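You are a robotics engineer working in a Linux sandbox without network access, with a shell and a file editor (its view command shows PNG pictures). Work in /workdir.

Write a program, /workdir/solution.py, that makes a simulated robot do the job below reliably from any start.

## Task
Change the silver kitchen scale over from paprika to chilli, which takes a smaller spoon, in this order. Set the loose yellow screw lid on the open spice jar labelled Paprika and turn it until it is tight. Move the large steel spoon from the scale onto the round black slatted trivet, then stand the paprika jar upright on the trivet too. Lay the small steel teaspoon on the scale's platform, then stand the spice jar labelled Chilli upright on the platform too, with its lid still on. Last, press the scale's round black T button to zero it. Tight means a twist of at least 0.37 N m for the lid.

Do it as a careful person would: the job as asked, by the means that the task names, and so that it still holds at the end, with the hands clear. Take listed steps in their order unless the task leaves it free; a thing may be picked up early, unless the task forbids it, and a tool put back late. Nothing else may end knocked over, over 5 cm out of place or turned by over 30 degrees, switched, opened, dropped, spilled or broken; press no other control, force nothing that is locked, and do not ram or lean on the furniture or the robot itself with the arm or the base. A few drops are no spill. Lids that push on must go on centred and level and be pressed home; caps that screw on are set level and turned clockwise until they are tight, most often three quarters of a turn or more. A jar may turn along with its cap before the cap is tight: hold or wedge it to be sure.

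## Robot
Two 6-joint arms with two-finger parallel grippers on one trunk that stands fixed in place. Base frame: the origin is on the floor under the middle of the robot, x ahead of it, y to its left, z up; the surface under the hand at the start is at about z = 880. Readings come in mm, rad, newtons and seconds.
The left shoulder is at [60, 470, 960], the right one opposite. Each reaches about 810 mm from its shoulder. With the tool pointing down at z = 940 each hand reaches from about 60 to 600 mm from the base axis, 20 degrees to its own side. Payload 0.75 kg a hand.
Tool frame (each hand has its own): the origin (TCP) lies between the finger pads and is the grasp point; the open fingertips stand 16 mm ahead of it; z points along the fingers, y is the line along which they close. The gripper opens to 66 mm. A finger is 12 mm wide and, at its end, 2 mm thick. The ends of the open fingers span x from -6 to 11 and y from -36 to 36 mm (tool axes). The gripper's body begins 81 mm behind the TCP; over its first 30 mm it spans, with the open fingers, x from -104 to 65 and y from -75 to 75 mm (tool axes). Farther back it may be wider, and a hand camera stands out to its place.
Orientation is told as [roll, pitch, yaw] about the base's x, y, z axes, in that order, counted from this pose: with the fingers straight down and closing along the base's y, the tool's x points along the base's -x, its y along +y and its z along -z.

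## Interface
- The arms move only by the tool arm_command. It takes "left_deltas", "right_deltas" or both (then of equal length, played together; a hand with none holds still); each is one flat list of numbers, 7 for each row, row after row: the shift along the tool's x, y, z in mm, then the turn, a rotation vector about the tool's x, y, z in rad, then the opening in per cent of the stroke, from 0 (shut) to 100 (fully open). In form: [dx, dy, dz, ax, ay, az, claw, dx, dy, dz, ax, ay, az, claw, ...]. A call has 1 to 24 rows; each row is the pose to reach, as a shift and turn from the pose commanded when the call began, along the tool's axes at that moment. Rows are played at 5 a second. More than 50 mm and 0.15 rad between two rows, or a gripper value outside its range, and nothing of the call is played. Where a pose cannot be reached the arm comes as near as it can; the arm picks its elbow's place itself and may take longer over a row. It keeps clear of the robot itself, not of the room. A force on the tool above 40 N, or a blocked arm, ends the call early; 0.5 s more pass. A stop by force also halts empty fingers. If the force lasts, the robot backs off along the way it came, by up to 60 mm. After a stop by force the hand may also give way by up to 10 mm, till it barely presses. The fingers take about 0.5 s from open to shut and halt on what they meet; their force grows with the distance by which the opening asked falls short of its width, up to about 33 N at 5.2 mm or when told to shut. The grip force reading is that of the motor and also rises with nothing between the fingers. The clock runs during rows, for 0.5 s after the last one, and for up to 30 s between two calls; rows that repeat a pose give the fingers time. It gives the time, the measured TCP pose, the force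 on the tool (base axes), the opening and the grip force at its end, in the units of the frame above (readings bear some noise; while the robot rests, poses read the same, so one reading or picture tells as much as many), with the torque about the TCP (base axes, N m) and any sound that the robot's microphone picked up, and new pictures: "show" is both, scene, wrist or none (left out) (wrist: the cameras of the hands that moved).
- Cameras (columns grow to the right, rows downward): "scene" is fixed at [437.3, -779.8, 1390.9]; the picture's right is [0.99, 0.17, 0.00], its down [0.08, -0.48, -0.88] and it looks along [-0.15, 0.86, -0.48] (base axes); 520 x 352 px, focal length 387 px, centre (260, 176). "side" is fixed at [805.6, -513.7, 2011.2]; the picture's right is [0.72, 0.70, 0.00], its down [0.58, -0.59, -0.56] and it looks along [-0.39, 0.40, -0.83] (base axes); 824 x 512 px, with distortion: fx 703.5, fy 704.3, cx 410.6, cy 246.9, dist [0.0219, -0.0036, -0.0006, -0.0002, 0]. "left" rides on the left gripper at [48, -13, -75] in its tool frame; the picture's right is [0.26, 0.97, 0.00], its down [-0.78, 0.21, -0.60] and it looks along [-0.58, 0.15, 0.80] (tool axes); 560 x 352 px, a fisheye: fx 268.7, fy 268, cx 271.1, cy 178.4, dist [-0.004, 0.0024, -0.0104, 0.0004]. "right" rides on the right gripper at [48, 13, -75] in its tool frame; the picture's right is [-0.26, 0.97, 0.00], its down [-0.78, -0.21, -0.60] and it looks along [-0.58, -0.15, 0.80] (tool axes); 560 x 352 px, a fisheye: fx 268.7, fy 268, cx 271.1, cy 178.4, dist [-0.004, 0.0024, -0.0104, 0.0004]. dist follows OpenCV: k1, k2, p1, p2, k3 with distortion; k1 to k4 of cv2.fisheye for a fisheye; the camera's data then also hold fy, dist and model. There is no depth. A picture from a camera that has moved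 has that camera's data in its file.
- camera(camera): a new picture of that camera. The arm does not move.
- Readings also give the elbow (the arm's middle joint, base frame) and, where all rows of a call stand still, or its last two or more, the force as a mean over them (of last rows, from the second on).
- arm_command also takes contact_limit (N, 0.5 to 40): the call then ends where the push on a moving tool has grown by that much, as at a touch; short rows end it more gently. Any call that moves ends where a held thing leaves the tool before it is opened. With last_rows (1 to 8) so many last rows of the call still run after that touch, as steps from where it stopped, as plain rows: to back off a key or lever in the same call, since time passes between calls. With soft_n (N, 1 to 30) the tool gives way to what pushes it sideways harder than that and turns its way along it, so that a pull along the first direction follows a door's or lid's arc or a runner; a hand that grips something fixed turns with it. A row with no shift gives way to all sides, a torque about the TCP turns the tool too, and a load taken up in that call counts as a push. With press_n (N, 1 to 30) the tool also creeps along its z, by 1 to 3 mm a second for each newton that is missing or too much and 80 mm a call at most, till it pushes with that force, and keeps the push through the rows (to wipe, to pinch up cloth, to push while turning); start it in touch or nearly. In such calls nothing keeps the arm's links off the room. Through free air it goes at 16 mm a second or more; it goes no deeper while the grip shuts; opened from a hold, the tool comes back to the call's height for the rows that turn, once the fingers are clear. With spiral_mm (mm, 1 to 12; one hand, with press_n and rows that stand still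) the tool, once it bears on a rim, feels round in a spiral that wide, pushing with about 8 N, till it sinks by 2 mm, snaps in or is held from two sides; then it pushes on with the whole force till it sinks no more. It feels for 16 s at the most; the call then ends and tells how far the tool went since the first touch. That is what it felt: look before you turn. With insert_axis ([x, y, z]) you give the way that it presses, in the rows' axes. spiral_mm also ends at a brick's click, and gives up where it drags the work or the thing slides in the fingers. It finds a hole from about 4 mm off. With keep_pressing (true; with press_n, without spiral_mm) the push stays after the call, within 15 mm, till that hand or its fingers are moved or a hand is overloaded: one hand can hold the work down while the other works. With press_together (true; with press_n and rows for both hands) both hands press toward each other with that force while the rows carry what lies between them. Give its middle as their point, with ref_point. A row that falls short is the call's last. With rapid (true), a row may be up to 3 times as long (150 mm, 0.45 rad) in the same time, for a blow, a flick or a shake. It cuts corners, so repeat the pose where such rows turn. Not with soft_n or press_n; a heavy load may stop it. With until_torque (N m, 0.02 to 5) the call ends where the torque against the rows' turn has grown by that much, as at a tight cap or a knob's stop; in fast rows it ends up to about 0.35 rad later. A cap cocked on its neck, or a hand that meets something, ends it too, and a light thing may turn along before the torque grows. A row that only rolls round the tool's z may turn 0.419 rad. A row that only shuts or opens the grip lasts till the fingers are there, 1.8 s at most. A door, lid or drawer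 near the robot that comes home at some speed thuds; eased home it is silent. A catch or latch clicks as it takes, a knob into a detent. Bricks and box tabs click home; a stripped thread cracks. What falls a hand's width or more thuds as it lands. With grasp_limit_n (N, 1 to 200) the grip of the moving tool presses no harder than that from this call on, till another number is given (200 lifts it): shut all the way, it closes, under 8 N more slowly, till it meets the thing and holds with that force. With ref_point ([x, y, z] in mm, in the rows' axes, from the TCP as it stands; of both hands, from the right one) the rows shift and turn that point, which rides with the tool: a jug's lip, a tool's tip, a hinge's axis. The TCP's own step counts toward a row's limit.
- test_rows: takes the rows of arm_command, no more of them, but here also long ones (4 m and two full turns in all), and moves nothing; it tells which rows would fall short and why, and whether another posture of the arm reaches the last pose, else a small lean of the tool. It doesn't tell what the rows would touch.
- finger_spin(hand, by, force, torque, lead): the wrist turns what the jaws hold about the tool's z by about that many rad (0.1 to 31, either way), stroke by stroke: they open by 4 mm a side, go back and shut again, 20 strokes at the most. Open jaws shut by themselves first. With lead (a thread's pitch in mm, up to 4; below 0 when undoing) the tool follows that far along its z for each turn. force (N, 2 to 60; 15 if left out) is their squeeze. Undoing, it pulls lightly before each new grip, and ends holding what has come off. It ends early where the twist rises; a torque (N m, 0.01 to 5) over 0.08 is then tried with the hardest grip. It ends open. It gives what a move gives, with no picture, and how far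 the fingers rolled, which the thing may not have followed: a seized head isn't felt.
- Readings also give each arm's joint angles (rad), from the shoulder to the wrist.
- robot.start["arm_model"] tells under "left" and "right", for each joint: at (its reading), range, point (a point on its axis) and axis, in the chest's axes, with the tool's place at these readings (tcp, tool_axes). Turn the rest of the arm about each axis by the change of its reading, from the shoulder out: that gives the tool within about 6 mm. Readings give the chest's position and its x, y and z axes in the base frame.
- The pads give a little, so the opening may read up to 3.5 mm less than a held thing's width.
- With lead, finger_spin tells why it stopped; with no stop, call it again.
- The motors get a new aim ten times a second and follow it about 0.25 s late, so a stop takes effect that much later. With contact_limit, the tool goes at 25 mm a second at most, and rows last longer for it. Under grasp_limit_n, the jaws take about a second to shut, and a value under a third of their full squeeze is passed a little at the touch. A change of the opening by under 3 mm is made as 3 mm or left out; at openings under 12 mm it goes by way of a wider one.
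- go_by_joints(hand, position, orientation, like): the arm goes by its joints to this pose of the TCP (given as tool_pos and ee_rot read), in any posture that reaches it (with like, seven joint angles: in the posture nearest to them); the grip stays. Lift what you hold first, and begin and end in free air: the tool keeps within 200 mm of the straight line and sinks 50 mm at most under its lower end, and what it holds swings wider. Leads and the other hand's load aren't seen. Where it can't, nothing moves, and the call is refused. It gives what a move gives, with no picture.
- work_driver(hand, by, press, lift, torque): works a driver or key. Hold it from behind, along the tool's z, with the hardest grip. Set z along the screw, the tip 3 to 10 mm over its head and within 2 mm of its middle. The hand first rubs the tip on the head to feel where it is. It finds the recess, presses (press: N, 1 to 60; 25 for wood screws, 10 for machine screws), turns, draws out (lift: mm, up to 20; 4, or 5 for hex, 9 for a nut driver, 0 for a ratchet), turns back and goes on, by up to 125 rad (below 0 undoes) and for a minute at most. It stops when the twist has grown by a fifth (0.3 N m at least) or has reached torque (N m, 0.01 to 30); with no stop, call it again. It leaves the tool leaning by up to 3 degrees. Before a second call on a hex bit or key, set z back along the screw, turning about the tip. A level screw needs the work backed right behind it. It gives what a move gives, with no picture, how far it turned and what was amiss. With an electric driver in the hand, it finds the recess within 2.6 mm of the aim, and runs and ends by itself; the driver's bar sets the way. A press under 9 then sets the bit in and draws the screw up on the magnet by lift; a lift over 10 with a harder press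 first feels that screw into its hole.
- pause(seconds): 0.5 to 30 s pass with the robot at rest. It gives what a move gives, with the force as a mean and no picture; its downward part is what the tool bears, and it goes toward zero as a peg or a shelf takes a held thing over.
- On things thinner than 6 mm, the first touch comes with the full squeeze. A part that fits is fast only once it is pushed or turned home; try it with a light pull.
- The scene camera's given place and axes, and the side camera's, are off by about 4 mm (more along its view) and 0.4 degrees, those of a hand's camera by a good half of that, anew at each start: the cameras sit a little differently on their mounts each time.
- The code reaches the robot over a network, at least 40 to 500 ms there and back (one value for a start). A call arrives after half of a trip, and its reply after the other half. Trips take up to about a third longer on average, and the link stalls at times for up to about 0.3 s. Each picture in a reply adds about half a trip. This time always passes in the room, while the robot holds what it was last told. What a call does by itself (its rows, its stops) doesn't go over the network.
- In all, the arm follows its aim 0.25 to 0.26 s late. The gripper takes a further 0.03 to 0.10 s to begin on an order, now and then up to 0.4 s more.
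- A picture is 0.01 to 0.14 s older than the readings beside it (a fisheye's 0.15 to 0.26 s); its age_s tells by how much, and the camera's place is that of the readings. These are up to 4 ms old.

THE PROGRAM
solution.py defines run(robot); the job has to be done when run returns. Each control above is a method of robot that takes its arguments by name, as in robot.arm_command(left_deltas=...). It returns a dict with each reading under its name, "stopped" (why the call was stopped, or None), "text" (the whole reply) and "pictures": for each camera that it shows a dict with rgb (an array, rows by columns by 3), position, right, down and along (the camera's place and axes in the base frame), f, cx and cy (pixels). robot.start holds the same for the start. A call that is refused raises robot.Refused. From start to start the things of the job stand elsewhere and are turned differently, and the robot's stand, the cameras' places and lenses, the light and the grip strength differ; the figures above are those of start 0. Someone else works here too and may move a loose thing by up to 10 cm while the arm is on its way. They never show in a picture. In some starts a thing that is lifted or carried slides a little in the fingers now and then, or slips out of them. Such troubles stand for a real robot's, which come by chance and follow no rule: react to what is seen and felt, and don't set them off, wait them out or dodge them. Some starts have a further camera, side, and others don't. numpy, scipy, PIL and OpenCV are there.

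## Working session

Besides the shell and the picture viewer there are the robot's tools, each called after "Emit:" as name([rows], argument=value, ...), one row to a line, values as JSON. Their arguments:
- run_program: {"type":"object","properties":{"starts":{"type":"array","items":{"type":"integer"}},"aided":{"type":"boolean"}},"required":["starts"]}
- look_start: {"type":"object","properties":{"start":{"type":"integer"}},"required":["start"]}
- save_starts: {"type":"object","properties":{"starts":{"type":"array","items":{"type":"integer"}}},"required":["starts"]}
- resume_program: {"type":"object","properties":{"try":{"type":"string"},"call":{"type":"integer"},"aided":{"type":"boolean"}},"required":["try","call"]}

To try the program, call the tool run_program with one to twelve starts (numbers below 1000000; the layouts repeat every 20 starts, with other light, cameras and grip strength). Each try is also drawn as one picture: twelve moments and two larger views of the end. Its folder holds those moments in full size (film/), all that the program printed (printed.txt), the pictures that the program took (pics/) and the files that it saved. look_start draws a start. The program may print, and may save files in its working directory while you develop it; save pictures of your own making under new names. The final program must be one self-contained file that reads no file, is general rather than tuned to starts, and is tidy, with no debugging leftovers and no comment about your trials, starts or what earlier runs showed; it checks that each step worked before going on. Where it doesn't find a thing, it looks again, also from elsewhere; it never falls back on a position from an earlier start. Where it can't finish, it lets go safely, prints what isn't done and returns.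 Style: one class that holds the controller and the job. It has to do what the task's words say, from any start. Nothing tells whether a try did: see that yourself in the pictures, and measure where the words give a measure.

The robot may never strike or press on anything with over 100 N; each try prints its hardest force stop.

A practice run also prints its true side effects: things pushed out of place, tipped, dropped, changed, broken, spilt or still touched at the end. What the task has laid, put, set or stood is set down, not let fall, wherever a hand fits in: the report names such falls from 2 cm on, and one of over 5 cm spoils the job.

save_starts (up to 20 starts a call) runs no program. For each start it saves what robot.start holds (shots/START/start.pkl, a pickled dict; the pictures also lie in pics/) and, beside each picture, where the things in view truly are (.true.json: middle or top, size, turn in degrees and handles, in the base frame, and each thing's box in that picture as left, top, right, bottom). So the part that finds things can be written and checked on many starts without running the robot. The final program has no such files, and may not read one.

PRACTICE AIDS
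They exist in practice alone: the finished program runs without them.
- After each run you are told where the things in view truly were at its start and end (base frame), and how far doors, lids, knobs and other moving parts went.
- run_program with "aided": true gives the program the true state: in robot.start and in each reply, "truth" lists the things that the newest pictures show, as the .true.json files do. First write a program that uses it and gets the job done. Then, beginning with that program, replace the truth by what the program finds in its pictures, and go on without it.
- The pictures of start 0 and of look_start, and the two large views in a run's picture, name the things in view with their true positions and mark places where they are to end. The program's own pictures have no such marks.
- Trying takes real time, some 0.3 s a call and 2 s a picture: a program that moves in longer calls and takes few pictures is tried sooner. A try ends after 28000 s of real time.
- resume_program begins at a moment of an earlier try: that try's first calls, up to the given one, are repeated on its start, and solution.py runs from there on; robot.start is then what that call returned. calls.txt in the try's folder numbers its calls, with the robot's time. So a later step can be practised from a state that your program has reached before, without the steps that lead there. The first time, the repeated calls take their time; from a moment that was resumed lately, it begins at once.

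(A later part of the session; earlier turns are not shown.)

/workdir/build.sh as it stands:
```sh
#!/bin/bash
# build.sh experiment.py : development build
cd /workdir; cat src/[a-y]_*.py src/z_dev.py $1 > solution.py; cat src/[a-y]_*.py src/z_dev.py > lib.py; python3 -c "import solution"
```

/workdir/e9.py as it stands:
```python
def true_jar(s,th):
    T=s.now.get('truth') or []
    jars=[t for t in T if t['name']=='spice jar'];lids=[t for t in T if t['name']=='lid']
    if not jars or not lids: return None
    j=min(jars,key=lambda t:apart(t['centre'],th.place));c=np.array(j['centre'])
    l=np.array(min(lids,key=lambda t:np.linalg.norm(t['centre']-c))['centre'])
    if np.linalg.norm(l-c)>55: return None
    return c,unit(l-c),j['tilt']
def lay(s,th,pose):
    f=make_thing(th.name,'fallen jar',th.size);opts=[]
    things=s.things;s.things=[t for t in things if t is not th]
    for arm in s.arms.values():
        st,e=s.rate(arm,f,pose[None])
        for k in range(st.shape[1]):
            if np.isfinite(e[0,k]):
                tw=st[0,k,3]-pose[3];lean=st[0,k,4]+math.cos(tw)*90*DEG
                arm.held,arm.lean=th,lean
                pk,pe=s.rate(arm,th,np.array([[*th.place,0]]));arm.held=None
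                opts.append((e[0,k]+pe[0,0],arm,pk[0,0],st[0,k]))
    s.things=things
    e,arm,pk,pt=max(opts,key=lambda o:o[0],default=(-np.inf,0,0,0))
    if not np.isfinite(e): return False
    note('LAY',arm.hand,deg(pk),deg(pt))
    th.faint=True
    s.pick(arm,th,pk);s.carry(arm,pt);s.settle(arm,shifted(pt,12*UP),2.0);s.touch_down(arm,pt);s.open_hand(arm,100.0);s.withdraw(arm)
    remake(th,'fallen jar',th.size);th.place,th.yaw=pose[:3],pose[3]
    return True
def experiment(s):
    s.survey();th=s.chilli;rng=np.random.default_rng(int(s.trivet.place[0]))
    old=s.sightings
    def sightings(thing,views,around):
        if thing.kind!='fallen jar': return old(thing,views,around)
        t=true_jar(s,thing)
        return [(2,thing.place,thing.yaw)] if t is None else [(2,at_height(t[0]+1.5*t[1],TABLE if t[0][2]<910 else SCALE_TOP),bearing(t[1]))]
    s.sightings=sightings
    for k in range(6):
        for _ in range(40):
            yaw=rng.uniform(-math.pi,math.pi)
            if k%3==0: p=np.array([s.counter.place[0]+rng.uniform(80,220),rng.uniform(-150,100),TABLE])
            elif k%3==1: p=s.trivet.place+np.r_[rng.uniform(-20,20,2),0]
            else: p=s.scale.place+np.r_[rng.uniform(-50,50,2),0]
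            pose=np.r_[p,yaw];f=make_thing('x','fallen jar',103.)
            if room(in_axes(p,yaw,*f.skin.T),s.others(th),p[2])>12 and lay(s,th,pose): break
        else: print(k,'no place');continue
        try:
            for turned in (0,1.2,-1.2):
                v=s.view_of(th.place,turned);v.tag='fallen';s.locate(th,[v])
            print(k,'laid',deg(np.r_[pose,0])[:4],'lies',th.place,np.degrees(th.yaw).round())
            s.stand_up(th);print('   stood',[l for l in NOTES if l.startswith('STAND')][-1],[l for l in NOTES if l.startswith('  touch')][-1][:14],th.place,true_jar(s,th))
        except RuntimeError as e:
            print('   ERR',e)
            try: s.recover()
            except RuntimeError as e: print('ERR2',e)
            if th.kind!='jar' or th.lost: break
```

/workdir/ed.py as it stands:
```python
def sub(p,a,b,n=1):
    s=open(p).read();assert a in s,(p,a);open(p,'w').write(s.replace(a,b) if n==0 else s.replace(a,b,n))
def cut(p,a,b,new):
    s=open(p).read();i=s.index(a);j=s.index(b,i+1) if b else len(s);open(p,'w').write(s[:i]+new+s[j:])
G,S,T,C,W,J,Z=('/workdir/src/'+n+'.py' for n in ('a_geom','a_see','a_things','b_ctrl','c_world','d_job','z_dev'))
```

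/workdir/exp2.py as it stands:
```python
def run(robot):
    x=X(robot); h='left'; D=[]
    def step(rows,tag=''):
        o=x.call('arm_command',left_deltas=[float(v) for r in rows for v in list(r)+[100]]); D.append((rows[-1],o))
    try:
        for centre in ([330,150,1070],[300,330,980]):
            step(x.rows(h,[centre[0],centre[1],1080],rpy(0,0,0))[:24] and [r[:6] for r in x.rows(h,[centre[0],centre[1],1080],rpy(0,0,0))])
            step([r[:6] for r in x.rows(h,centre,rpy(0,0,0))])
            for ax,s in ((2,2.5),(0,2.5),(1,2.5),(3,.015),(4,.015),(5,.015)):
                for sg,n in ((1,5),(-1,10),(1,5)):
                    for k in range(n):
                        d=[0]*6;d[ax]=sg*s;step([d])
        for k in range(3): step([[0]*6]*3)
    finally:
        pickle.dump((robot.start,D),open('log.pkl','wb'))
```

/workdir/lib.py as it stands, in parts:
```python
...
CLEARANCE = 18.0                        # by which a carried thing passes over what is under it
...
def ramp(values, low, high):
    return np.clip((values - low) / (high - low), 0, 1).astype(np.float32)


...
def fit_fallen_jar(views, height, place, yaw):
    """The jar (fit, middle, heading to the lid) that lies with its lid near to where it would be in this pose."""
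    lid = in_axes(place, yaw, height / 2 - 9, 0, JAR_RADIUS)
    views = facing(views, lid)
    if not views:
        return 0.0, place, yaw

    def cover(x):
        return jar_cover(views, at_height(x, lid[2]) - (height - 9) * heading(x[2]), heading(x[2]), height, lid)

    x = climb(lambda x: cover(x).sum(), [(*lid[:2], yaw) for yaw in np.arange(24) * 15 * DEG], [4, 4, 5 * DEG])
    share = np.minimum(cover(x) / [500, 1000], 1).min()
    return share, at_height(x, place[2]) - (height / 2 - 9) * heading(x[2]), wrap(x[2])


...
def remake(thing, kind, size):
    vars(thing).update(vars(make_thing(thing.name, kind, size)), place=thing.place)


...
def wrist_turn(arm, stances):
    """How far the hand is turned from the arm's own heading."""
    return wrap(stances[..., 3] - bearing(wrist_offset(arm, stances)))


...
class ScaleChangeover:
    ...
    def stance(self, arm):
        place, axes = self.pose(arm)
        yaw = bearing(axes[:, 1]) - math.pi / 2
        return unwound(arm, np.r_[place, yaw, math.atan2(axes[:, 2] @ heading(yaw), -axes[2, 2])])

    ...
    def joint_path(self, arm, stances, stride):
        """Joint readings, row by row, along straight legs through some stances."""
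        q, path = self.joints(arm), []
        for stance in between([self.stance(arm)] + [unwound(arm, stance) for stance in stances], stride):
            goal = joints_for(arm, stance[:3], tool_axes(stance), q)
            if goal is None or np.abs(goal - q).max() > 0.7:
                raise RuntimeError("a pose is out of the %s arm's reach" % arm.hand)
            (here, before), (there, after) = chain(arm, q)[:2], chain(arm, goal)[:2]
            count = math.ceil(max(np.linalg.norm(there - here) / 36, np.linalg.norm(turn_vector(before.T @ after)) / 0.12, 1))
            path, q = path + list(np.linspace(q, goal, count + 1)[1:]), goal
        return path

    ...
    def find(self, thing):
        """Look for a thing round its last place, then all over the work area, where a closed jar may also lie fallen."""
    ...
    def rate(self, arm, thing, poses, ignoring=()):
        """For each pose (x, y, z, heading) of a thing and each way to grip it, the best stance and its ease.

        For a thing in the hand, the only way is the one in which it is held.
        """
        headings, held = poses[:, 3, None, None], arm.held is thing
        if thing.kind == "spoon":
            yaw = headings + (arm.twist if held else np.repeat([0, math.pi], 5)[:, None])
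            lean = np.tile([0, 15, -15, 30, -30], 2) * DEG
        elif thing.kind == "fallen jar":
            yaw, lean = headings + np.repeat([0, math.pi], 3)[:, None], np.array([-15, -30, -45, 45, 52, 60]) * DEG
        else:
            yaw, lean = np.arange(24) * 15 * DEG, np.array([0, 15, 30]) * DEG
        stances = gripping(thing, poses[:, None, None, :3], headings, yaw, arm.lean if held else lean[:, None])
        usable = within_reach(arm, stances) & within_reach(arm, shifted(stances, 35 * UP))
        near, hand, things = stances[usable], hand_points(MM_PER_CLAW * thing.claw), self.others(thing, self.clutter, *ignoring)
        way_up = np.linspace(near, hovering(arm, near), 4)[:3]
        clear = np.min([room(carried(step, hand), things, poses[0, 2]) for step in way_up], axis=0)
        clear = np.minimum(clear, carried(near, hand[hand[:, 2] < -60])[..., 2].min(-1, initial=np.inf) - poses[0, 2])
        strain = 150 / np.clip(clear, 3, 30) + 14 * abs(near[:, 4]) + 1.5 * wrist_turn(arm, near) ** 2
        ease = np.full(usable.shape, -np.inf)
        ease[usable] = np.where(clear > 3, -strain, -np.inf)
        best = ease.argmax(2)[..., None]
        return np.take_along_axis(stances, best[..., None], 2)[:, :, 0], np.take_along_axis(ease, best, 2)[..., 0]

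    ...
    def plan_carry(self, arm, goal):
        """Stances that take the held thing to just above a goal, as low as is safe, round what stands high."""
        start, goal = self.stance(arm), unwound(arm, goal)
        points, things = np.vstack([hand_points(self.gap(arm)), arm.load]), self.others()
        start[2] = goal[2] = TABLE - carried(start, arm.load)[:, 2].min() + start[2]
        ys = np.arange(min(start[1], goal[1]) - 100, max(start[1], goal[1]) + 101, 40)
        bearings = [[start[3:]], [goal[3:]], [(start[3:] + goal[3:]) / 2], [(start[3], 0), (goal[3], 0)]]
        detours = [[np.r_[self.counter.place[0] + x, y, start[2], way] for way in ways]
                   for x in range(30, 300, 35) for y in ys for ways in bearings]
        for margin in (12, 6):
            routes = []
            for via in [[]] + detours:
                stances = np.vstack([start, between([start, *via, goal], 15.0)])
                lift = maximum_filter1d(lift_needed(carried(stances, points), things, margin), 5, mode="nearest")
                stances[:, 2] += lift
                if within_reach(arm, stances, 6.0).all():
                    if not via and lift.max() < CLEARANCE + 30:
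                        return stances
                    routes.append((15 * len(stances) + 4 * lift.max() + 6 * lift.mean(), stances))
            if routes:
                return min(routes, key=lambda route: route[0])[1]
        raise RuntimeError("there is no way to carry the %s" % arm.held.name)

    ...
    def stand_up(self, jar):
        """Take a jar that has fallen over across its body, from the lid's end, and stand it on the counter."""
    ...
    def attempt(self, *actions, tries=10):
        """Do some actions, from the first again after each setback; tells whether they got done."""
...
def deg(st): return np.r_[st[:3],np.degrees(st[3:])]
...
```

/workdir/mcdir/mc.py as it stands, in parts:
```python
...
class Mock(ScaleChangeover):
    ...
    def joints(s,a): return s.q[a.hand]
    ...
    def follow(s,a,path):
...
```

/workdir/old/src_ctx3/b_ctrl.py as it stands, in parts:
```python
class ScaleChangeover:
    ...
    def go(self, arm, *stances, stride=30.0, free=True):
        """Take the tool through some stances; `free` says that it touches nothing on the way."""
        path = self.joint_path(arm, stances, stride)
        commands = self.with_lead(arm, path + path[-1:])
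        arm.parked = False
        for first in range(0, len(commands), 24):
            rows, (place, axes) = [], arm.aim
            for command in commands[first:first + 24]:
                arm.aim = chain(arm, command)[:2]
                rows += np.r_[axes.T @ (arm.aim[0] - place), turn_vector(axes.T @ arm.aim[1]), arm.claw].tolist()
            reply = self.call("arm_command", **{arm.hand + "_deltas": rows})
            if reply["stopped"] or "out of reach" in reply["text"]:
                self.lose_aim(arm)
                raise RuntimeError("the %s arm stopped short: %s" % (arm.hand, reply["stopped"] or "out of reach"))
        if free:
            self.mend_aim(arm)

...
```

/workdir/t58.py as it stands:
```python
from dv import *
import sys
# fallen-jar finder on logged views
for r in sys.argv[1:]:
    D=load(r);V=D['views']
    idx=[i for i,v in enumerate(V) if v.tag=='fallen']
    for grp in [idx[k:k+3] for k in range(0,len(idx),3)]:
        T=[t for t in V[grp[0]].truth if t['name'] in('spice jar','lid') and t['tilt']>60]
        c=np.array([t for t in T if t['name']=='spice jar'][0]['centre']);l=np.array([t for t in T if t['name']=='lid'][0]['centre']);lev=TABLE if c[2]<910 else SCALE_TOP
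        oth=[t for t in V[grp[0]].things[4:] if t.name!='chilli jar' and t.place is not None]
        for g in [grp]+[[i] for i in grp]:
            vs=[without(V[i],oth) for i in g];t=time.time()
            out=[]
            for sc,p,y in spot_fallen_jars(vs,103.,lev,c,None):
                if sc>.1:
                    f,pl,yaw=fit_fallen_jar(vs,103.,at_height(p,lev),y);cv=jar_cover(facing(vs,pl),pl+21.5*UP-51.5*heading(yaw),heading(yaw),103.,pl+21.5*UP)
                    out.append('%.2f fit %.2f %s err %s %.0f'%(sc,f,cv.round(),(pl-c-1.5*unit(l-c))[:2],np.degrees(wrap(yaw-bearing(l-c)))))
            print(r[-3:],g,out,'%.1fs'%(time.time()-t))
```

```bash
cd /workdir && cat dv.py && ls runs | tail -8 && python3 t58.py 029_start408 029_start410 2>&1 | cut -c1-230; ls runs/023_start405/pics | tail -40 | tr '\n' ' '
```

```text
from lib import *
import glob,json
def load(run):
    D=pickle.load(open(f'runs/{run}/log.pkl','rb'))
    for v in D['views']: read_colours(v);read_materials(v);hand_shadow(v,getattr(v,'load',None))
    return D
def truth(n):
    T={}
    for f in glob.glob(f'shots/{n%20}/pics/*.true.json'):
        for t in json.load(open(f))['things']:
            c=t.get('centre',t.get('top'));k=t['name']
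            if k=='spice jar': k='paprika' if c[2]>940 else 'chilli'
            if k=='lid' and c[2]>900: continue
            T[k]=(np.array(c),t.get('yaw',0)*DEG)
    return T
def patch(v,c,ex,ey,w,h,s=3,grid=10):
    a=(np.arange(int(w*s))/s-w/2);b=(h/2-np.arange(int(h*s))/s)
    G=np.array(c)+a[None,:,None]*ex+b[:,None,None]*ey
    im=sample(v.rgb,project(v,G),smooth=cv2.INTER_CUBIC)[:,:,::-1].copy()
    if grid:
        for i in np.arange(-(w//2//grid)*grid,w/2,grid):
            for j in np.arange(-(h//2//grid)*grid,h/2,grid):
                cv2.circle(im,(int((i+w/2)*s),int((h/2-j)*s)),1,(255,0,0) if i%50 and j%50 else (255,255,0),-1)
    return im
def tile(ims,cols,name='tmp/a.png'):
    H=max(i.shape[0] for i in ims);W=max(i.shape[1] for i in ims);rows=(len(ims)+cols-1)//cols
    M=np.zeros((rows*H,cols*W,3),np.uint8)
    for k,im in enumerate(ims):
        if im.ndim==2: im=im[...,None]
        M[k//cols*H:k//cols*H+im.shape[0],k%cols*W:k%cols*W+im.shape[1]]=im
    cv2.imwrite(name,M)
def crop(v,c,mm,layers,pts=None,size=260):
    px=project(v,np.array(c,float));R=max(int(268*mm/np.linalg.norm(c-v.place)),4);out=[]
    for L in layers:
        if L.ndim==2: L=np.dstack([np.clip(np.nan_to_num(L,nan=0.3)*255,0,255).astype(np.uint8)]*3)
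        else: L=L[:,:,::-1]
        k=size/(2*R);M=np.array([[k,0,size/2-k*px[0]],[0,k,size/2-k*px[1]]])
        im=cv2.warpAffine(np.ascontiguousarray(L),M,(size,size),flags=cv2.INTER_CUBIC)
        if pts is not None:
            for q in pts: cv2.circle(im,tuple(np.round((q-px)*k+size/2).astype(int)),1,(255,100,0),-1)
        out.append(im)
    return np.vstack(out)
026_start405
027_start405
028_start405
029_start408
029_start410
030_start401
030_start407
030_start414
408 [12, 13, 14] ['0.71 fit 0.71 [350. 759.] err [ 0.2 -1.1] 3', '0.40 fit 0.64 [302. 677.] err [-2.1  0. ] -5', '0.37 fit 0.56 [281. 721.] err [-1.6 -2.4] 6'] 0.5s
408 [12] ['0.74 fit 0.72 [353. 684.] err [ 0.2 -1.1] 3', '0.40 fit 0.63 [327. 557.] err [-3.7 -2.8] -7', '0.39 fit 0.59 [278. 637.] err [-1.9 -2.8] 8'] 0.2s
408 [13] ['0.73 fit 0.58 [251. 886.] err [ 0.1 -0.1] 0', '0.37 fit 0.37 [157. 827.] err [-3.1 -0.9] 6', '0.37 fit 0.56 [236. 619.] err [-6.2  2.2] -7'] 0.2s
408 [14] ['0.77 fit 0.70 [484. 751.] err [ 0.4 -1.1] 1', '0.44 fit 0.48 [252. 652.] err [2.1 0.5] -10', '0.40 fit 0.70 [490. 753.] err [ 0.9 -1.1] 1'] 0.2s
408 [21, 22, 23] ['0.55 fit 0.47 [ 221. 2143.] err [1.  0.5] -1', '0.37 fit 0.34 [ 156. 2093.] err [0.5 1.8] -7', '0.28 fit 0.26 [ 125. 2115.] err [-2.3  2.4] 4'] 0.4s
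408 [21] ['0.57 fit 0.42 [ 187. 2281.] err [1.  0.5] -1', '0.39 fit 0.25 [ 108. 2204.] err [0.7 2.6] -8', '0.29 fit 0.22 [  97. 2238.] err [-1.4  1.3] 5'] 0.1s
408 [22] ['0.60 fit 0.41 [ 172. 1758.] err [0.5 1.5] -1', '0.37 fit 0.17 [  71. 1617.] err [1.4 3.8] -11', '0.32 fit -0.02 [ -10. 1732.] err [-4.1  1.1] 8'] 0.2s
408 [23] ['0.58 fit 0.64 [ 326. 2396.] err [ 0.  -0.5] -1', '0.36 fit 0.60 [ 294. 2387.] err [0.3 0.2] -5', '0.31 fit 0.38 [ 199. 2343.] err [-2.6  0.6] 8'] 0.2s
410 [12, 13, 14] ['0.60 fit 0.55 [272. 518.] err [-2.8  4.8] -1', '0.35 fit 0.56 [265. 525.] err [-2.5  6. ] 1', '0.30 fit 0.47 [235. 502.] err [-4.6  5. ] -4'] 0.6s
410 [12] ['0.64 fit 0.52 [298. 505.] err [-2.5  6. ] 1', '0.41 fit 0.54 [299. 497.] err [-3.5  5.5] 1', '0.33 fit 0.54 [282. 498.] err [-2.4  5.3] 3'] 0.2s
410 [13] ['0.59 fit 0.45 [316. 468.] err [-4.   4.9] -2', '0.46 fit 0.38 [275. 374.] err [-9.5  7.9] 14', '0.30 fit 0.43 [281. 463.] err [-6.1  6. ] -4'] 0.2s
410 [14] ['0.67 fit 0.44 [188. 606.] err [-3.8  2.8] -1', '0.38 fit 0.33 [137. 592.] err [-2.3  0.6] 4', '0.30 fit 0.31 [138. 578.] err [-4.8  4.6] -5'] 0.2s
349_left.json 349_left.png 352_right.json 352_right.png 354_right.json 354_right.png 358_right.json 358_right.png 360_right.json 360_right.png 363_left.json 363_left.png 365_left.json 365_left.png 368_left.json 368_left.png 370_left.json 370_left.png 373_left.json 373_left.png 375_left.json 375_left.png 378_left.json 378_left.png 381_right.json 381_right.png 383_right.json 383_right.png 386_right.json 386_right.png 389_right.json 389_right.png 392_left.json 392_left.png 394_left.json 394_left.png 397_left.json 397_left.png 399_left.json 399_left.png 
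```

```bash
cd /workdir && python3 - <<'E'
from ed import *
sub(S,"""    share = np.minimum(cover(x) / [500, 1000], 1).min()
""","""    share = math.sqrt(np.maximum(cover(x) / [300, 600], 0).prod())
""")
s=open('e9.py').read()
i=s.index("    old=s.sightings");j=s.index("    for k in range(6):")
s=s[:i]+s[j:]
i=s.index("            for turned in (0,1.2,-1.2):");j=s.index("            s.stand_up(th)")
s=s[:i]+"""            remake(th,'jar',th.size);th.lost=True;th.faint=False;th.place=th.place+np.r_[rng.uniform(-35,35,2),0];t0=s.now['clock']
            s.find(th);t=true_jar(s,th)
            print(k,'laid',deg(np.r_[pose,0])[:4],'found',th.kind,th.place,np.degrees(th.yaw).round(),'%.0fs'%(s.now['clock']-t0))
            if th.kind!='fallen jar': break
"""+s[j:]
s=s.replace("for k in range(6):","for k in range(3):")
open('e9.py','w').write(s)
E
./build.sh e9.py; cat e9.py | tail -25
```

```text
    s.pick(arm,th,pk);s.carry(arm,pt);s.settle(arm,shifted(pt,12*UP),2.0);s.touch_down(arm,pt);s.open_hand(arm,100.0);s.withdraw(arm)
    remake(th,'fallen jar',th.size);th.place,th.yaw=pose[:3],pose[3]
    return True
def experiment(s):
    s.survey();th=s.chilli;rng=np.random.default_rng(int(s.trivet.place[0]))
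    for k in range(3):
        for _ in range(40):
            yaw=rng.uniform(-math.pi,math.pi)
            if k%3==0: p=np.array([s.counter.place[0]+rng.uniform(80,220),rng.uniform(-150,100),TABLE])
            elif k%3==1: p=s.trivet.place+np.r_[rng.uniform(-20,20,2),0]
            else: p=s.scale.place+np.r_[rng.uniform(-50,50,2),0]
            pose=np.r_[p,yaw];f=make_thing('x','fallen jar',103.)
            if room(in_axes(p,yaw,*f.skin.T),s.others(th),p[2])>12 and lay(s,th,pose): break
        else: print(k,'no place');continue
        try:
            remake(th,'jar',th.size);th.lost=True;th.faint=False;th.place=th.place+np.r_[rng.uniform(-35,35,2),0];t0=s.now['clock']
            s.find(th);t=true_jar(s,th)
            print(k,'laid',deg(np.r_[pose,0])[:4],'found',th.kind,th.place,np.degrees(th.yaw).round(),'%.0fs'%(s.now['clock']-t0))
            if th.kind!='fallen jar': break
            s.stand_up(th);print('   stood',[l for l in NOTES if l.startswith('STAND')][-1],[l for l in NOTES if l.startswith('  touch')][-1][:14],th.place,true_jar(s,th))
        except RuntimeError as e:
            print('   ERR',e)
            try: s.recover()
            except RuntimeError as e: print('ERR2',e)
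            if th.kind!='jar' or th.lost: break
```

Emit:
run_program(starts=[401,407,408], aided=true)

```text
start 401: the program ran to its end; ended at 255 s after 111 calls; force stops 0; side effects: spice chilli is still touched; picture: runs/031_start401/film.png
truly, at the start (base frame, mm): spice jar middle [365.0, 162.0, 948.0], turned -5.0 degrees; spoon middle [430.0, 250.0, 907.0], turned 0.0 degrees; trivet middle [324.0, -179.0, 889.0], turned 59.0 degrees; teaspoon middle [232.0, 216.0, 887.0], turned 63.0 degrees; kitchen scale pan top [438.0, 200.0, 898.0], turned -90.0 degrees; spice jar middle [376.0, 27.0, 930.0], turned -174.0 degrees; kitchen scale tare button middle [334.0, 145.0, 899.0], slid to -0.0 (shut 0.0, open 2.0); kitchen scale middle [420.0, 200.0, 889.0], turned -90.0 degrees; lid middle [376.0, 27.0, 974.0], turned -174.0 degrees; lid middle [280.0, 70.0, 889.0], turned -90.0 degrees; beef short rib middle [456.0, -717.0, 907.0], turned 10.0 degrees; steel stone dish middle [555.0, 440.0, 895.0], turned -90.0 degrees; lime middle [650.0, -394.0, 924.0], turned -87.0 degrees; lime middle [664.0, -471.0, 925.0], turned -90.0 degrees; beef short rib middle [470.0, -800.0, 907.0], turned 12.0 degrees
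truly, at the end (base frame, mm): spice jar middle [365.0, 162.0, 948.0], turned -5.0 degrees; spoon middle [430.0, 250.0, 907.0], turned 0.0 degrees; trivet middle [324.0, -179.0, 889.0], turned 59.0 degrees; teaspoon middle [232.0, 216.0, 887.0], turned 63.0 degrees; kitchen scale pan top [438.0, 200.0, 898.0], turned -90.0 degrees; spice jar middle [422.0, -26.0, 930.0], turned -165.0 degrees; kitchen scale tare button middle [334.0, 145.0, 899.0], slid to -0.0 (shut 0.0, open 2.0); lid middle [422.0, -26.0, 975.0], turned -165.0 degrees; lid middle [280.0, 70.0, 889.0], turned -90.0 degrees; kitchen scale middle [420.0, 200.0, 889.0], turned -90.0 degrees; pitted cherry middle [664.0, 7.0, 916.0], turned 9.0 degrees; pitted cherry middle [670.0, -16.0, 916.0], turned 37.0 degrees; pitted cherry middle [665.0, 35.0, 916.0], turned 70.0 degrees; pitted cherry middle [687.0, 30.0, 916.0], turned -64.0 degrees; pitted cherry middle [692.0, 2.0, 916.0], turned -40.0 degrees; pitted cherry middle [682.0, 57.0, 916.0], turned -13.0 degrees
truly, parts that move: kitchen scale tare button slides from 0 (shut) to 2 (open) mm: -0 at the start, -0 to -0 on the way, -0 at the end
0 laid [403.2 -29.1 880.   57.2] found fallen jar [414.1 -32.3 880. ] 61.0 66s
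   stood STAND UP left [420.5 -20.6 907.2 241.2  45. ] 4.64669969391095   touch 0.6 [  [416.8 -24.3 880. ] (array([421., -25., 930.]), array([0., 0., 1.]), 0)
Traceback (most recent call last):
  File "solution.py", line 1964, in run
    experiment(s)
    ~~~~~~~~~~^^^
  File "solution.py", line 2011, in experiment
    if room(in_axes(p,yaw,*f.skin.T),s.others(th),p[2])>12 and lay(s,th,pose): break
                                                               ~~~^^^^^^^^^^^
  File "solution.py", line 1999, in lay
    s.pick(arm,th,pk);s.carry(arm,pt);s.settle(arm,shifted(pt,12*UP),2.0);s.touch_down(arm,pt);s.open_hand(arm,100.0);s.withdraw(arm)
                      ~~~~~~~^^^^^^^^
  File "solution.py", line 1534, in carry
    self.go(arm, *self.plan_carry(arm, goal), stride=16.0)
    ~~~~~~~^^^^^^^^^^^^^^^^^^^^^^^^^^^^^^^^^^^^^^^^^^^^^^^
  File "solution.py", line 1112, in go
    self.follow(arm, self.joint_path(arm, stances, stride))
                     ~~~~~~~~~~~~~~~^^^^^^^^^^^^^^^^^^^^^^
  File "solution.py", line 1104, in joint_path
    raise RuntimeError("a pose is out of the %s arm's reach" % arm.hand)
RuntimeError: a pose is out of the right arm's reach

start 407: the program ran to its end; ended at 348 s after 164 calls; force stops 0; side effects: none; picture: runs/031_start407/film.png
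truly, at the start (base frame, mm): spice jar middle [379.0, 209.0, 948.0], turned 153.0 degrees; spoon middle [408.0, 277.0, 907.0], turned -1.0 degrees; trivet middle [326.0, -109.0, 889.0], turned -5.0 degrees; teaspoon middle [230.0, 260.0, 887.0], turned -87.0 degrees; kitchen scale pan top [438.0, 250.0, 898.0], turned -90.0 degrees; spice jar middle [407.0, 67.0, 930.0], turned 10.0 degrees; kitchen scale tare button middle [334.0, 195.0, 899.0], slid to -0.0 (shut 0.0, open 2.0); kitchen scale middle [420.0, 250.0, 889.0], turned -90.0 degrees; lid middle [407.0, 67.0, 974.0], turned 10.0 degrees; lid middle [280.0, 120.0, 889.0], turned -90.0 degrees; beef short rib middle [456.0, -667.0, 907.0], turned 10.0 degrees; beef short rib middle [470.0, -750.0, 907.0], turned 12.0 degrees; white enamel dish middle [470.0, -750.0, 902.0], turned -78.0 degrees; cherry stone middle [544.0, 475.0, 887.0], turned 4.0 degrees; cherry stone middle [554.0, 468.0, 887.0], turned -168.0 degrees; cherry stone middle [544.0, 486.0, 887.0], turned -43.0 degrees
truly, at the end (base frame, mm): spice jar middle [379.0, 209.0, 948.0], turned 153.0 degrees; spoon middle [408.0, 277.0, 907.0], turned -1.0 degrees; trivet middle [326.0, -109.0, 889.0], turned -5.0 degrees; teaspoon middle [230.0, 260.0, 887.0], turned -87.0 degrees; kitchen scale pan top [438.0, 250.0, 898.0], turned -90.0 degrees; spice jar middle [267.0, -223.0, 930.0], turned -171.0 degrees; kitchen scale tare button middle [334.0, 195.0, 899.0], slid to -0.0 (shut 0.0, open 2.0); lid middle [267.0, -223.0, 974.0], turned -171.0 degrees; kitchen scale middle [420.0, 250.0, 889.0], turned -90.0 degrees; lid middle [280.0, 120.0, 889.0], turned -90.0 degrees; lime middle [650.0, -344.0, 924.0], turned -87.0 degrees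; cherry stone middle [544.0, 475.0, 887.0], turned 4.0 degrees; cherry stone middle [544.0, 486.0, 887.0], turned -43.0 degrees; cherry stone middle [554.0, 468.0, 887.0], turned -168.0 degrees; cherry stone middle [543.0, 498.0, 887.0], turned -90.0 degrees; cherry stone middle [554.0, 481.0, 887.0], turned 145.0 degrees
truly, parts that move: kitchen scale tare button slides from 0 (shut) to 2 (open) mm: -0 at the start, -0 to -0 on the way, -0 at the end
0 laid [348.6  28.1 880.  175.7] found fallen jar [346.3  43.3 880. ] 175.0 70s
   stood STAND UP left [332.4  44.5 906.8 355.   52. ] 2.7913117152751106   touch -0.0 [ [332.6  45.2 880. ] (array([331.,  44., 930.]), array([0., 0., 1.]), 0)
1 laid [ 314.1 -111.2  898.   -89.7] found fallen jar [ 310.5 -110.   898. ] -90.0 58s
   stood STAND UP right [ 310.5 -123.3  925.2   90.    45. ] 6.270999654762523   touch -0.4 [ [ 271.7 -220.1  880. ] (array([ 267., -223.,  930.]), array([0., 0., 1.]), 0)
2 no place

start 408: the program ran to its end; ended at 167 s after 74 calls; force stops 0; side effects: spice chilli tipped; picture: runs/031_start408/film.png
truly, at the start (base frame, mm): spice jar middle [365.0, 201.0, 948.0], turned 76.0 degrees; spoon middle [421.0, 290.0, 907.0], turned -161.0 degrees; trivet middle [291.0, -241.0, 889.0], turned 74.0 degrees; teaspoon middle [254.0, 346.0, 887.0], turned 70.0 degrees; kitchen scale pan top [438.0, 250.0, 898.0], turned -90.0 degrees; spice jar middle [302.0, -30.0, 930.0], turned 71.0 degrees; kitchen scale tare button middle [334.0, 195.0, 899.0], slid to -0.0 (shut 0.0, open 2.0); kitchen scale middle [420.0, 250.0, 889.0], turned -90.0 degrees; lid middle [280.0, 120.0, 889.0], turned -90.0 degrees; lid middle [302.0, -30.0, 974.0], turned 71.0 degrees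; beef short rib middle [456.0, -667.0, 907.0], turned 10.0 degrees; steel stone dish middle [555.0, 490.0, 895.0], turned -90.0 degrees; beef short rib middle [470.0, -750.0, 907.0], turned 12.0 degrees; white enamel dish middle [470.0, -750.0, 902.0], turned -78.0 degrees; lime middle [664.0, -421.0, 925.0], turned -90.0 degrees; parsley bunch middle [700.0, -641.0, 1077.0], turned -90.0 degrees
truly, at the end (base frame, mm): spice jar middle [365.0, 201.0, 948.0], turned 76.0 degrees; spoon middle [421.0, 290.0, 907.0], turned -161.0 degrees; trivet middle [291.0, -241.0, 889.0], turned 74.0 degrees; teaspoon middle [254.0, 346.0, 887.0], turned 70.0 degrees; kitchen scale pan top [438.0, 250.0, 898.0], turned -90.0 degrees; spice jar middle [402.0, -76.0, 902.0], turned -20.0 degrees; kitchen scale tare button middle [334.0, 195.0, 899.0], slid to -0.0 (shut 0.0, open 2.0); lid middle [417.0, -35.0, 902.0], turned -20.0 degrees; lid middle [280.0, 120.0, 889.0], turned -90.0 degrees; pitted cherry middle [670.0, 34.0, 916.0], turned 37.0 degrees; pitted cherry middle [664.0, 57.0, 916.0], turned 9.0 degrees; pitted cherry middle [665.0, 85.0, 916.0], turned 70.0 degrees; kitchen scale middle [420.0, 250.0, 889.0], turned -90.0 degrees; pitted cherry middle [692.0, 52.0, 916.0], turned -40.0 degrees; pitted cherry middle [687.0, 80.0, 916.0], turned -64.0 degrees; pitted cherry middle [682.0, 107.0, 916.0], turned -13.0 degrees
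truly, parts that move: kitchen scale tare button slides from 0 (shut) to 2 (open) mm: -0 at the start, -0 to -0 on the way, -0 at the end
0 laid [400.  -75.5 880.   69.2] found fallen jar [404.3 -72.2 880. ] 71.0 62s
   ERR the chilli jar has moved
```

```bash
cd /workdir && grep -v "step\|settle" runs/031_start408/notes.txt | tail -32 | cut -c1-220; echo; grep -v "step\|settle" runs/031_start401/notes.txt | tail -40 | cut -c1-220
```

```text
    see large spoon [7, 8, 9] ['1.83 [423.8 287.6 898. ] -164', '1.81 [423.6 287.3 898. ] -164', '1.46 [409.2 281.7 898. ] -163']
    see teaspoon [7, 8, 9] ['2.73 [255.3 342.7 880. ] 71', '2.73 [255.4 342.8 880. ] 71', '2.73 [255.6 342.9 880. ] 71']
LAY left [308.9 -28.1 944.8  30.  -45. ] [404.7 -63.  907.2 249.2  45. ]
  look 10 left pick/lay call 22 t 65.2 n 97 [-0.   0.   0.2]
    see chilli jar [10] ['2.35 [304.4 -30.7 880. ] 0', '2.31 [304.4 -30.7 880. ] 0', '2.26 [304.4 -30.6 880. ] 0']
  look 11 left pick/lay call 24 t 67.5 n 73 [-0.3 -0.2 -0.4]
    see chilli jar [11] ['2.44 [303.8 -31.2 880. ] 0', '2.44 [303.8 -31.2 880. ] 0', '2.44 [303.8 -31.2 880. ] 0']
  carry 31 gap 41.2 z 964.0 967.0 mid [232.   37.  963.9 -40.3  -0. ] 0.7s
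  touch -0.7 [ 0.8 -0.3] [2.6, -1.7, 6.0] gap 41.2
  look 12 right view_of/look_around call 46 t 105.2 n 141 [ 0.1 -0.3 -0. ]
    see chilli jar [12] []
  look 13 right view_of/look_around call 48 t 109.6 n 108 [ 0.1 -0.4  0.1]
    see chilli jar [12, 13] []
    see chilli jar [13] []
  look 14 right view_of/look_around call 51 t 117.5 n 124 [-0.2  0.  -0.4]
    see chilli jar [12, 13, 14] []
    see chilli jar [14] []
  look 15 right overview/find call 53 t 121.4 n 158 [-0.1  0.6 -0.3]
  look 16 right overview/find call 55 t 124.5 n 177 [-0.1  0.  -0.6]
  look 17 right overview/find call 58 t 132.2 n 141 [0.2 0.2 0.3]
  look 18 right overview/find call 60 t 137.2 n 97 [-0.1  0.4  0.1]
  look 19 left overview/find call 63 t 143.0 n 163 [0.1 0.3 0. ]
  look 20 left overview/find call 65 t 146.1 n 162 [ 0.1 -0.1  0.4]
  look 21 left overview/find call 68 t 153.8 n 123 [ 0.3 -0.3 -0.7]
  look 22 left overview/find call 70 t 158.8 n 96 [-0.2  0.4 -0.5]
    see chilli jar [20, 21, 22] []
    see chilli jar [20, 21, 22] ['1.82 [404.3 -72.2 880. ] 71', '1.68 [405.8 -74.2 880. ] 67', '1.17 [400.8 -72.5 880. ] 78']
STAND UP left [408.6 -59.6 907.2 251.2  45. ] 5.592988864885019
  look 23 left pick/stand_up call 72 t 164.3 n 150 [ 0.   0.3 -1. ]
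    see chilli jar [23] ['3.56 [403.4 -77.4 880. ] 69', '3.33 [404.8 -73.7 880. ] 70', '3.28 [404.5 -74.9 880. ] 70']
  look 24 left pick/stand_up call 74 t 167.0 n 146 [-0.3  0.3 -0.2]
    see chilli jar [24] ['2.81 [396.7 -77.7 880. ] 60', '2.76 [403.5 -76.  880. ] 69', '2.76 [404.3 -76.7 880. ] 70']

    see chilli jar [12] []
  look 13 right view_of/look_around call 46 t 111.5 n 65 [0.3 0.  0. ]
    see chilli jar [12, 13] []
    see chilli jar [13] []
  look 14 right view_of/look_around call 49 t 119.6 n 122 [-0.1 -0.1 -0.4]
    see chilli jar [12, 13, 14] []
    see chilli jar [14] []
  look 15 right overview/find call 51 t 123.6 n 159 [-0.6  0.6 -0.6]
  look 16 right overview/find call 53 t 127.1 n 159 [-0.2  0.3 -0.4]
  look 17 right overview/find call 56 t 135.0 n 126 [-0.1  0.   0.4]
  look 18 right overview/find call 58 t 140.2 n 88 [-0.1  0.4 -0.1]
  look 19 left overview/find call 61 t 146.4 n 176 [-0.5 -0.1 -0.1]
  look 20 left overview/find call 63 t 150.0 n 152 [ 0.4 -0.   0.1]
  look 21 left overview/find call 66 t 157.9 n 132 [-0.3  0.2 -0.3]
  look 22 left overview/find call 68 t 163.3 n 92 [-0.6  0.3 -0.9]
    see chilli jar [20, 21, 22] []
    see chilli jar [20, 21, 22] ['2.05 [414.1 -32.3 880. ] 61', '1.83 [415.1 -31.8 880. ] 61', '1.05 [412.  -27.4 880. ] 70']
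STAND UP left [420.5 -20.6 907.2 241.2  45. ] 4.64669969391095
  look 23 left pick/stand_up call 70 t 169.2 n 117 [ 0.1  0.8 -0.9]
    see chilli jar [23] ['3.64 [414.8 -33.6 880. ] 60', '3.31 [415.  -32.6 880. ] 59', '3.31 [415.2 -32.8 880. ] 60']
  look 24 left pick/stand_up call 72 t 172.2 n 107 [ 0.3  0.4 -0.5]
    see chilli jar [24] ['3.20 [414.1 -35.4 880. ] 60', '2.70 [414.6 -34.4 880. ] 60', '2.63 [414.8 -34.6 880. ] 60']
  carry 37 gap 41.2 z 934.0 986.0 mid [261.   76.6 985.1 -30.1  -0.1] 0.7s
  look 25 left put/set_aside call 83 t 194.6 n 156 [ 0.1 -0.2 -0.1]
    slid 6.6 tilt 4.0
  look 26 right side_view/take_as_it_sits call 85 t 199.3 n 77 [ 0.  -0.8  0.7]
    REGAUGED [-38.2  -0.5  51.2] 3.0
  carry 59 gap 41.2 z 965.0 967.0 mid [331.   -3.5 963.5 -59.9   0. ] 1.0s
  look 27 left put/set_aside call 90 t 219.8 n 209 [ 0.4 -0.8  0.1]
    slid 0.9 tilt 0.0
  touch 0.6 [ 1.3 -0.6] [1.2, -5.2, 9.6] gap 41.2
    slid 0.8 tilt 1.0
  look 29 left let_go/put call 101 t 233.5 n 137 [ 0.7 -0.6  0.1]
    see chilli jar [29] ['2.56 [416.8 -24.3 880. ] 0', '2.56 [416.7 -24.3 880. ] 0', '2.56 [416.8 -24.3 880. ] 0']
LAY right [413.8 -27.3 946.7  45.   60. ] [ 316.4 -182.3  923.7  144.2  -30. ]
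  look 30 right pick/lay call 105 t 246.3 n 66 [-0.1 -0.6 -0.2]
    see chilli jar [30] ['2.52 [418.2 -23.2 880. ] 0', '2.48 [418.  -23.3 880. ] 0', '2.48 [417.9 -23.5 880. ] 0']
  look 31 right pick/lay call 107 t 248.9 n 77 [ 0.5 -1.4 -0.3]
    see chilli jar [31] []
  carry 25 gap 42.1 z 967.0 985.0 mid [ 366.  -104.2  984.    94.7   14.8] 0.0s
```

```bash
cd /workdir && python3 - <<'E'
from ed import *
sub(S,"""    share = math.sqrt(np.maximum(cover(x) / [300, 600], 0).prod())
""","""    share = cover(x).sum() / 900 * ramp(cover(x) / [150, 300], 0, 1).min()
""")
sub(C,'''through some stances."""
        q, path = self.joints(arm), []''','''through some stances; none if the arm cannot follow them."""
        q, path = self.joints(arm), []''')
sub(C,'''                raise RuntimeError("a pose is out of the %s arm's reach" % arm.hand)
''','''                return []
''')
sub(C,'''        self.follow(arm, self.joint_path(arm, stances, stride))
''','''        path = self.joint_path(arm, stances, stride)
        if not path:
            raise RuntimeError("a pose is out of the %s arm's reach" % arm.hand)
        self.follow(arm, path)
''')
sub(W,'''                    if not via and lift.max() < CLEARANCE + 30:
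''','''                    if not via and lift.max() < CLEARANCE + 30 and self.joint_path(arm, stances, 16.0):
''')
sub(W,'''            if routes:
                return min(routes, key=lambda route: route[0])[1]
''','''            for _, stances in sorted(routes, key=lambda route: route[0])[:30]:
                if self.joint_path(arm, stances, 16.0):
                    return stances
''')
sub(W,'''        ease = np.full(usable.shape, -np.inf)
''','''        if held:
            strain += 4 * abs(wrist_turn(arm, near) - wrist_turn(arm, self.stance(arm)))
        ease = np.full(usable.shape, -np.inf)
''')
s=open('e9.py').read()
s=s.replace("pk,pe=s.rate(arm,th,np.array([[*th.place,0]]));arm.held=None","pk,pe=s.rate(arm,th,np.array([[*th.place,0]]));arm.held=None")
s=s.replace("""            s.stand_up(th);print(""","""            def up():
                if th.lost: s.find(th)
                if th.kind=='fallen jar': s.stand_up(th)
            s.attempt(s.recover,up,tries=5);print(""")
open('e9.py','w').write(s)
E
./build.sh e9.py; grep -n "has_slid\|set_down" mc.py e*.py; cat mc.py | head -80
```

```text
mc.py:69:    def set_down(s,a,st,pose):
mc.py:70:        s.L[a.held.name]=[pose[:3]+np.r_[s.rng.normal(0,1.5,2),0],pose[3]+s.rng.normal(0,.02)];super().set_down(a,st,pose)
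e10.py:15:    s.has_slid=lambda a,v:False
# planning Monte Carlo: ideal arms, ideal sight; python3 mc.py first last [mix]
from dv import *
import sys, io, contextlib, lib
START=pickle.load(open('shots/0/start.pkl','rb'))
class Rb:
    start=START
    class Refused(Exception): pass
KEY={'scale':'kitchen scale','trivet':'trivet','lid':'lid','chilli jar':'chilli','paprika jar':'paprika','large spoon':'spoon','teaspoon':'teaspoon'}
def layout(n):
    T=truth(n);L={}
    for name,k in KEY.items():
        c,y=T[k]
        z={'scale':SCALE_TOP,'trivet':TRIVET_TOP,'paprika jar':SCALE_TOP,'large spoon':SCALE_TOP}.get(name,TABLE)
        L[name]=[at_height(c,z),0.0 if name=='scale' else y]
    L['counter']=[np.array([L['scale'][0][0]-220,0,TABLE]),0.0]
    return L
class Mock(ScaleChangeover):
    def __init__(s,L,rng,mover):
        s.q={h:np.array(START[h+'_joint angles'])[JOINTS] for h in HANDS};s.L=L;s.rng=rng;s.mover=mover;s.rows=0;s.events=[];s.least=(99,'');s.high=0;s.legs=0
        super().__init__(Rb)
        s.now=dict(START);s.now['left_moment']=[0,0,0]
    def joints(s,a): return s.q[a.hand]
    def true_things(s,*out):
        r=[]
        for t in s.things:
            if t.name in s.L and s.L[t.name] and not any(t is o for o in out) and not any(t is a.held for a in s.arms.values()):
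                c=copy.copy(t);c.place,c.yaw=s.L[t.name];r.append(c)
        return r
    def follow(s,a,path):
        a.parked=False;s.rows+=len(path)+4
        T=[t for t in s.true_things(s.target,s.paprika if s.target is s.lid or s.screwing else None) if t.kind not in('counter','scale','trivet')]
        for q in path:
            s.q[a.hand]=q;p,R=s.pose(a);pts=hand_points(s.gap(a))
            if a.load is not None: pts=np.vstack([pts,a.load])
            for t in T:
                d=float(room(p+pts@R.T,[t],0))
                if d<s.least[0]: s.least=(round(d,1),t.name+'/'+str(s.target and s.target.name))
    target=None;screwing=False
    def mend_aim(s,a): pass
    def set_claw(s,a,claw,force=200):
        a.claw=claw;s.rows+=5
    def gap(s,a):
        if a.claw>0: return .66*a.claw
        return np.mean(a.held.width) if a.held else 38.0
    def touch_down(s,a,st,push=1.1,depth=15): s.go(a,st);return -1.0
    def snap(s,a,picture=None): return SimpleNamespace(tool=s.pose(a))
    def look(s,a): return s.snap(a)
    def locate(s,t,views,anywhere=False):
        if not s.L.get(t.name): return False
        t.place,t.yaw=s.L[t.name][0]+np.r_[s.rng.normal(0,.7,2),0],s.L[t.name][1];t.lost=False;return True
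    def survey(s):
        s.counter.place,s.counter.yaw=s.L['counter']
        for t in s.things[2:]: s.locate(t,None)
        s.clutter.place,s.clutter.yaw=in_axes(s.counter.place,0,SCALE_HALF[0]-beside(s.scale.place,s.counter),0,25),0.0
    def shove(s,t):
        for _ in range(100):
            p,y=s.L[t.name];d=s.rng.uniform(40,100)*heading(np.array(s.rng.uniform(0,7)));pose=np.r_[p+d,y+s.rng.normal(0,.25)]
            sk=in_axes(pose[:3],pose[3],*t.skin.T)
            if room(sk,s.true_things(t),p[2])>4 and beside(sk,s.counter).max()<0 and beside(sk,s.clutter).min()>0 and (p[2]==TABLE or beside(pose[:3],s.scale)<-35):
                s.L[t.name]=[pose[:3],pose[3]];s.events.append('shove %s %s'%(t.name,pose[:2].round()));return
    def pick(s,a,t,st):
        s.target=t;s.legs+=1
        if s.mover and s.rng.random()<s.mover: s.mover=0;s.shove(t)
        super().pick(a,t,st)
    def plan_carry(s,a,g):
        r=super().plan_carry(a,g)
        if a.held is not s.lid: s.high=max(s.high,r[:,2].max()-r[0,2]+0)
        return r
    def set_down(s,a,st,pose):
        s.L[a.held.name]=[pose[:3]+np.r_[s.rng.normal(0,1.5,2),0],pose[3]+s.rng.normal(0,.02)];super().set_down(a,st,pose)
    def seat_lid(s,a,seat,yaw,lean):
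        s.go(a,gripping(s.lid,seat,0.0,yaw,lean));s.L['lid']=None
    def tighten_lid(s):
        s.screwing=True;super().tighten_lid();s.screwing=False
    def screw_down(s,a,first):
        s.now['left_moment']=[0,0,0]
        for yaw in first-np.arange(0,271,15)*DEG: s.go(a,gripping(s.lid,s.paprika.place+87*UP,0.0,yaw,0.0))
        s.go(a,raised(a,s.stance(a),TRAVEL+20))
lib.read_steel=lambda v,*a:v
lib.shows_trivet=lambda *a:True
```

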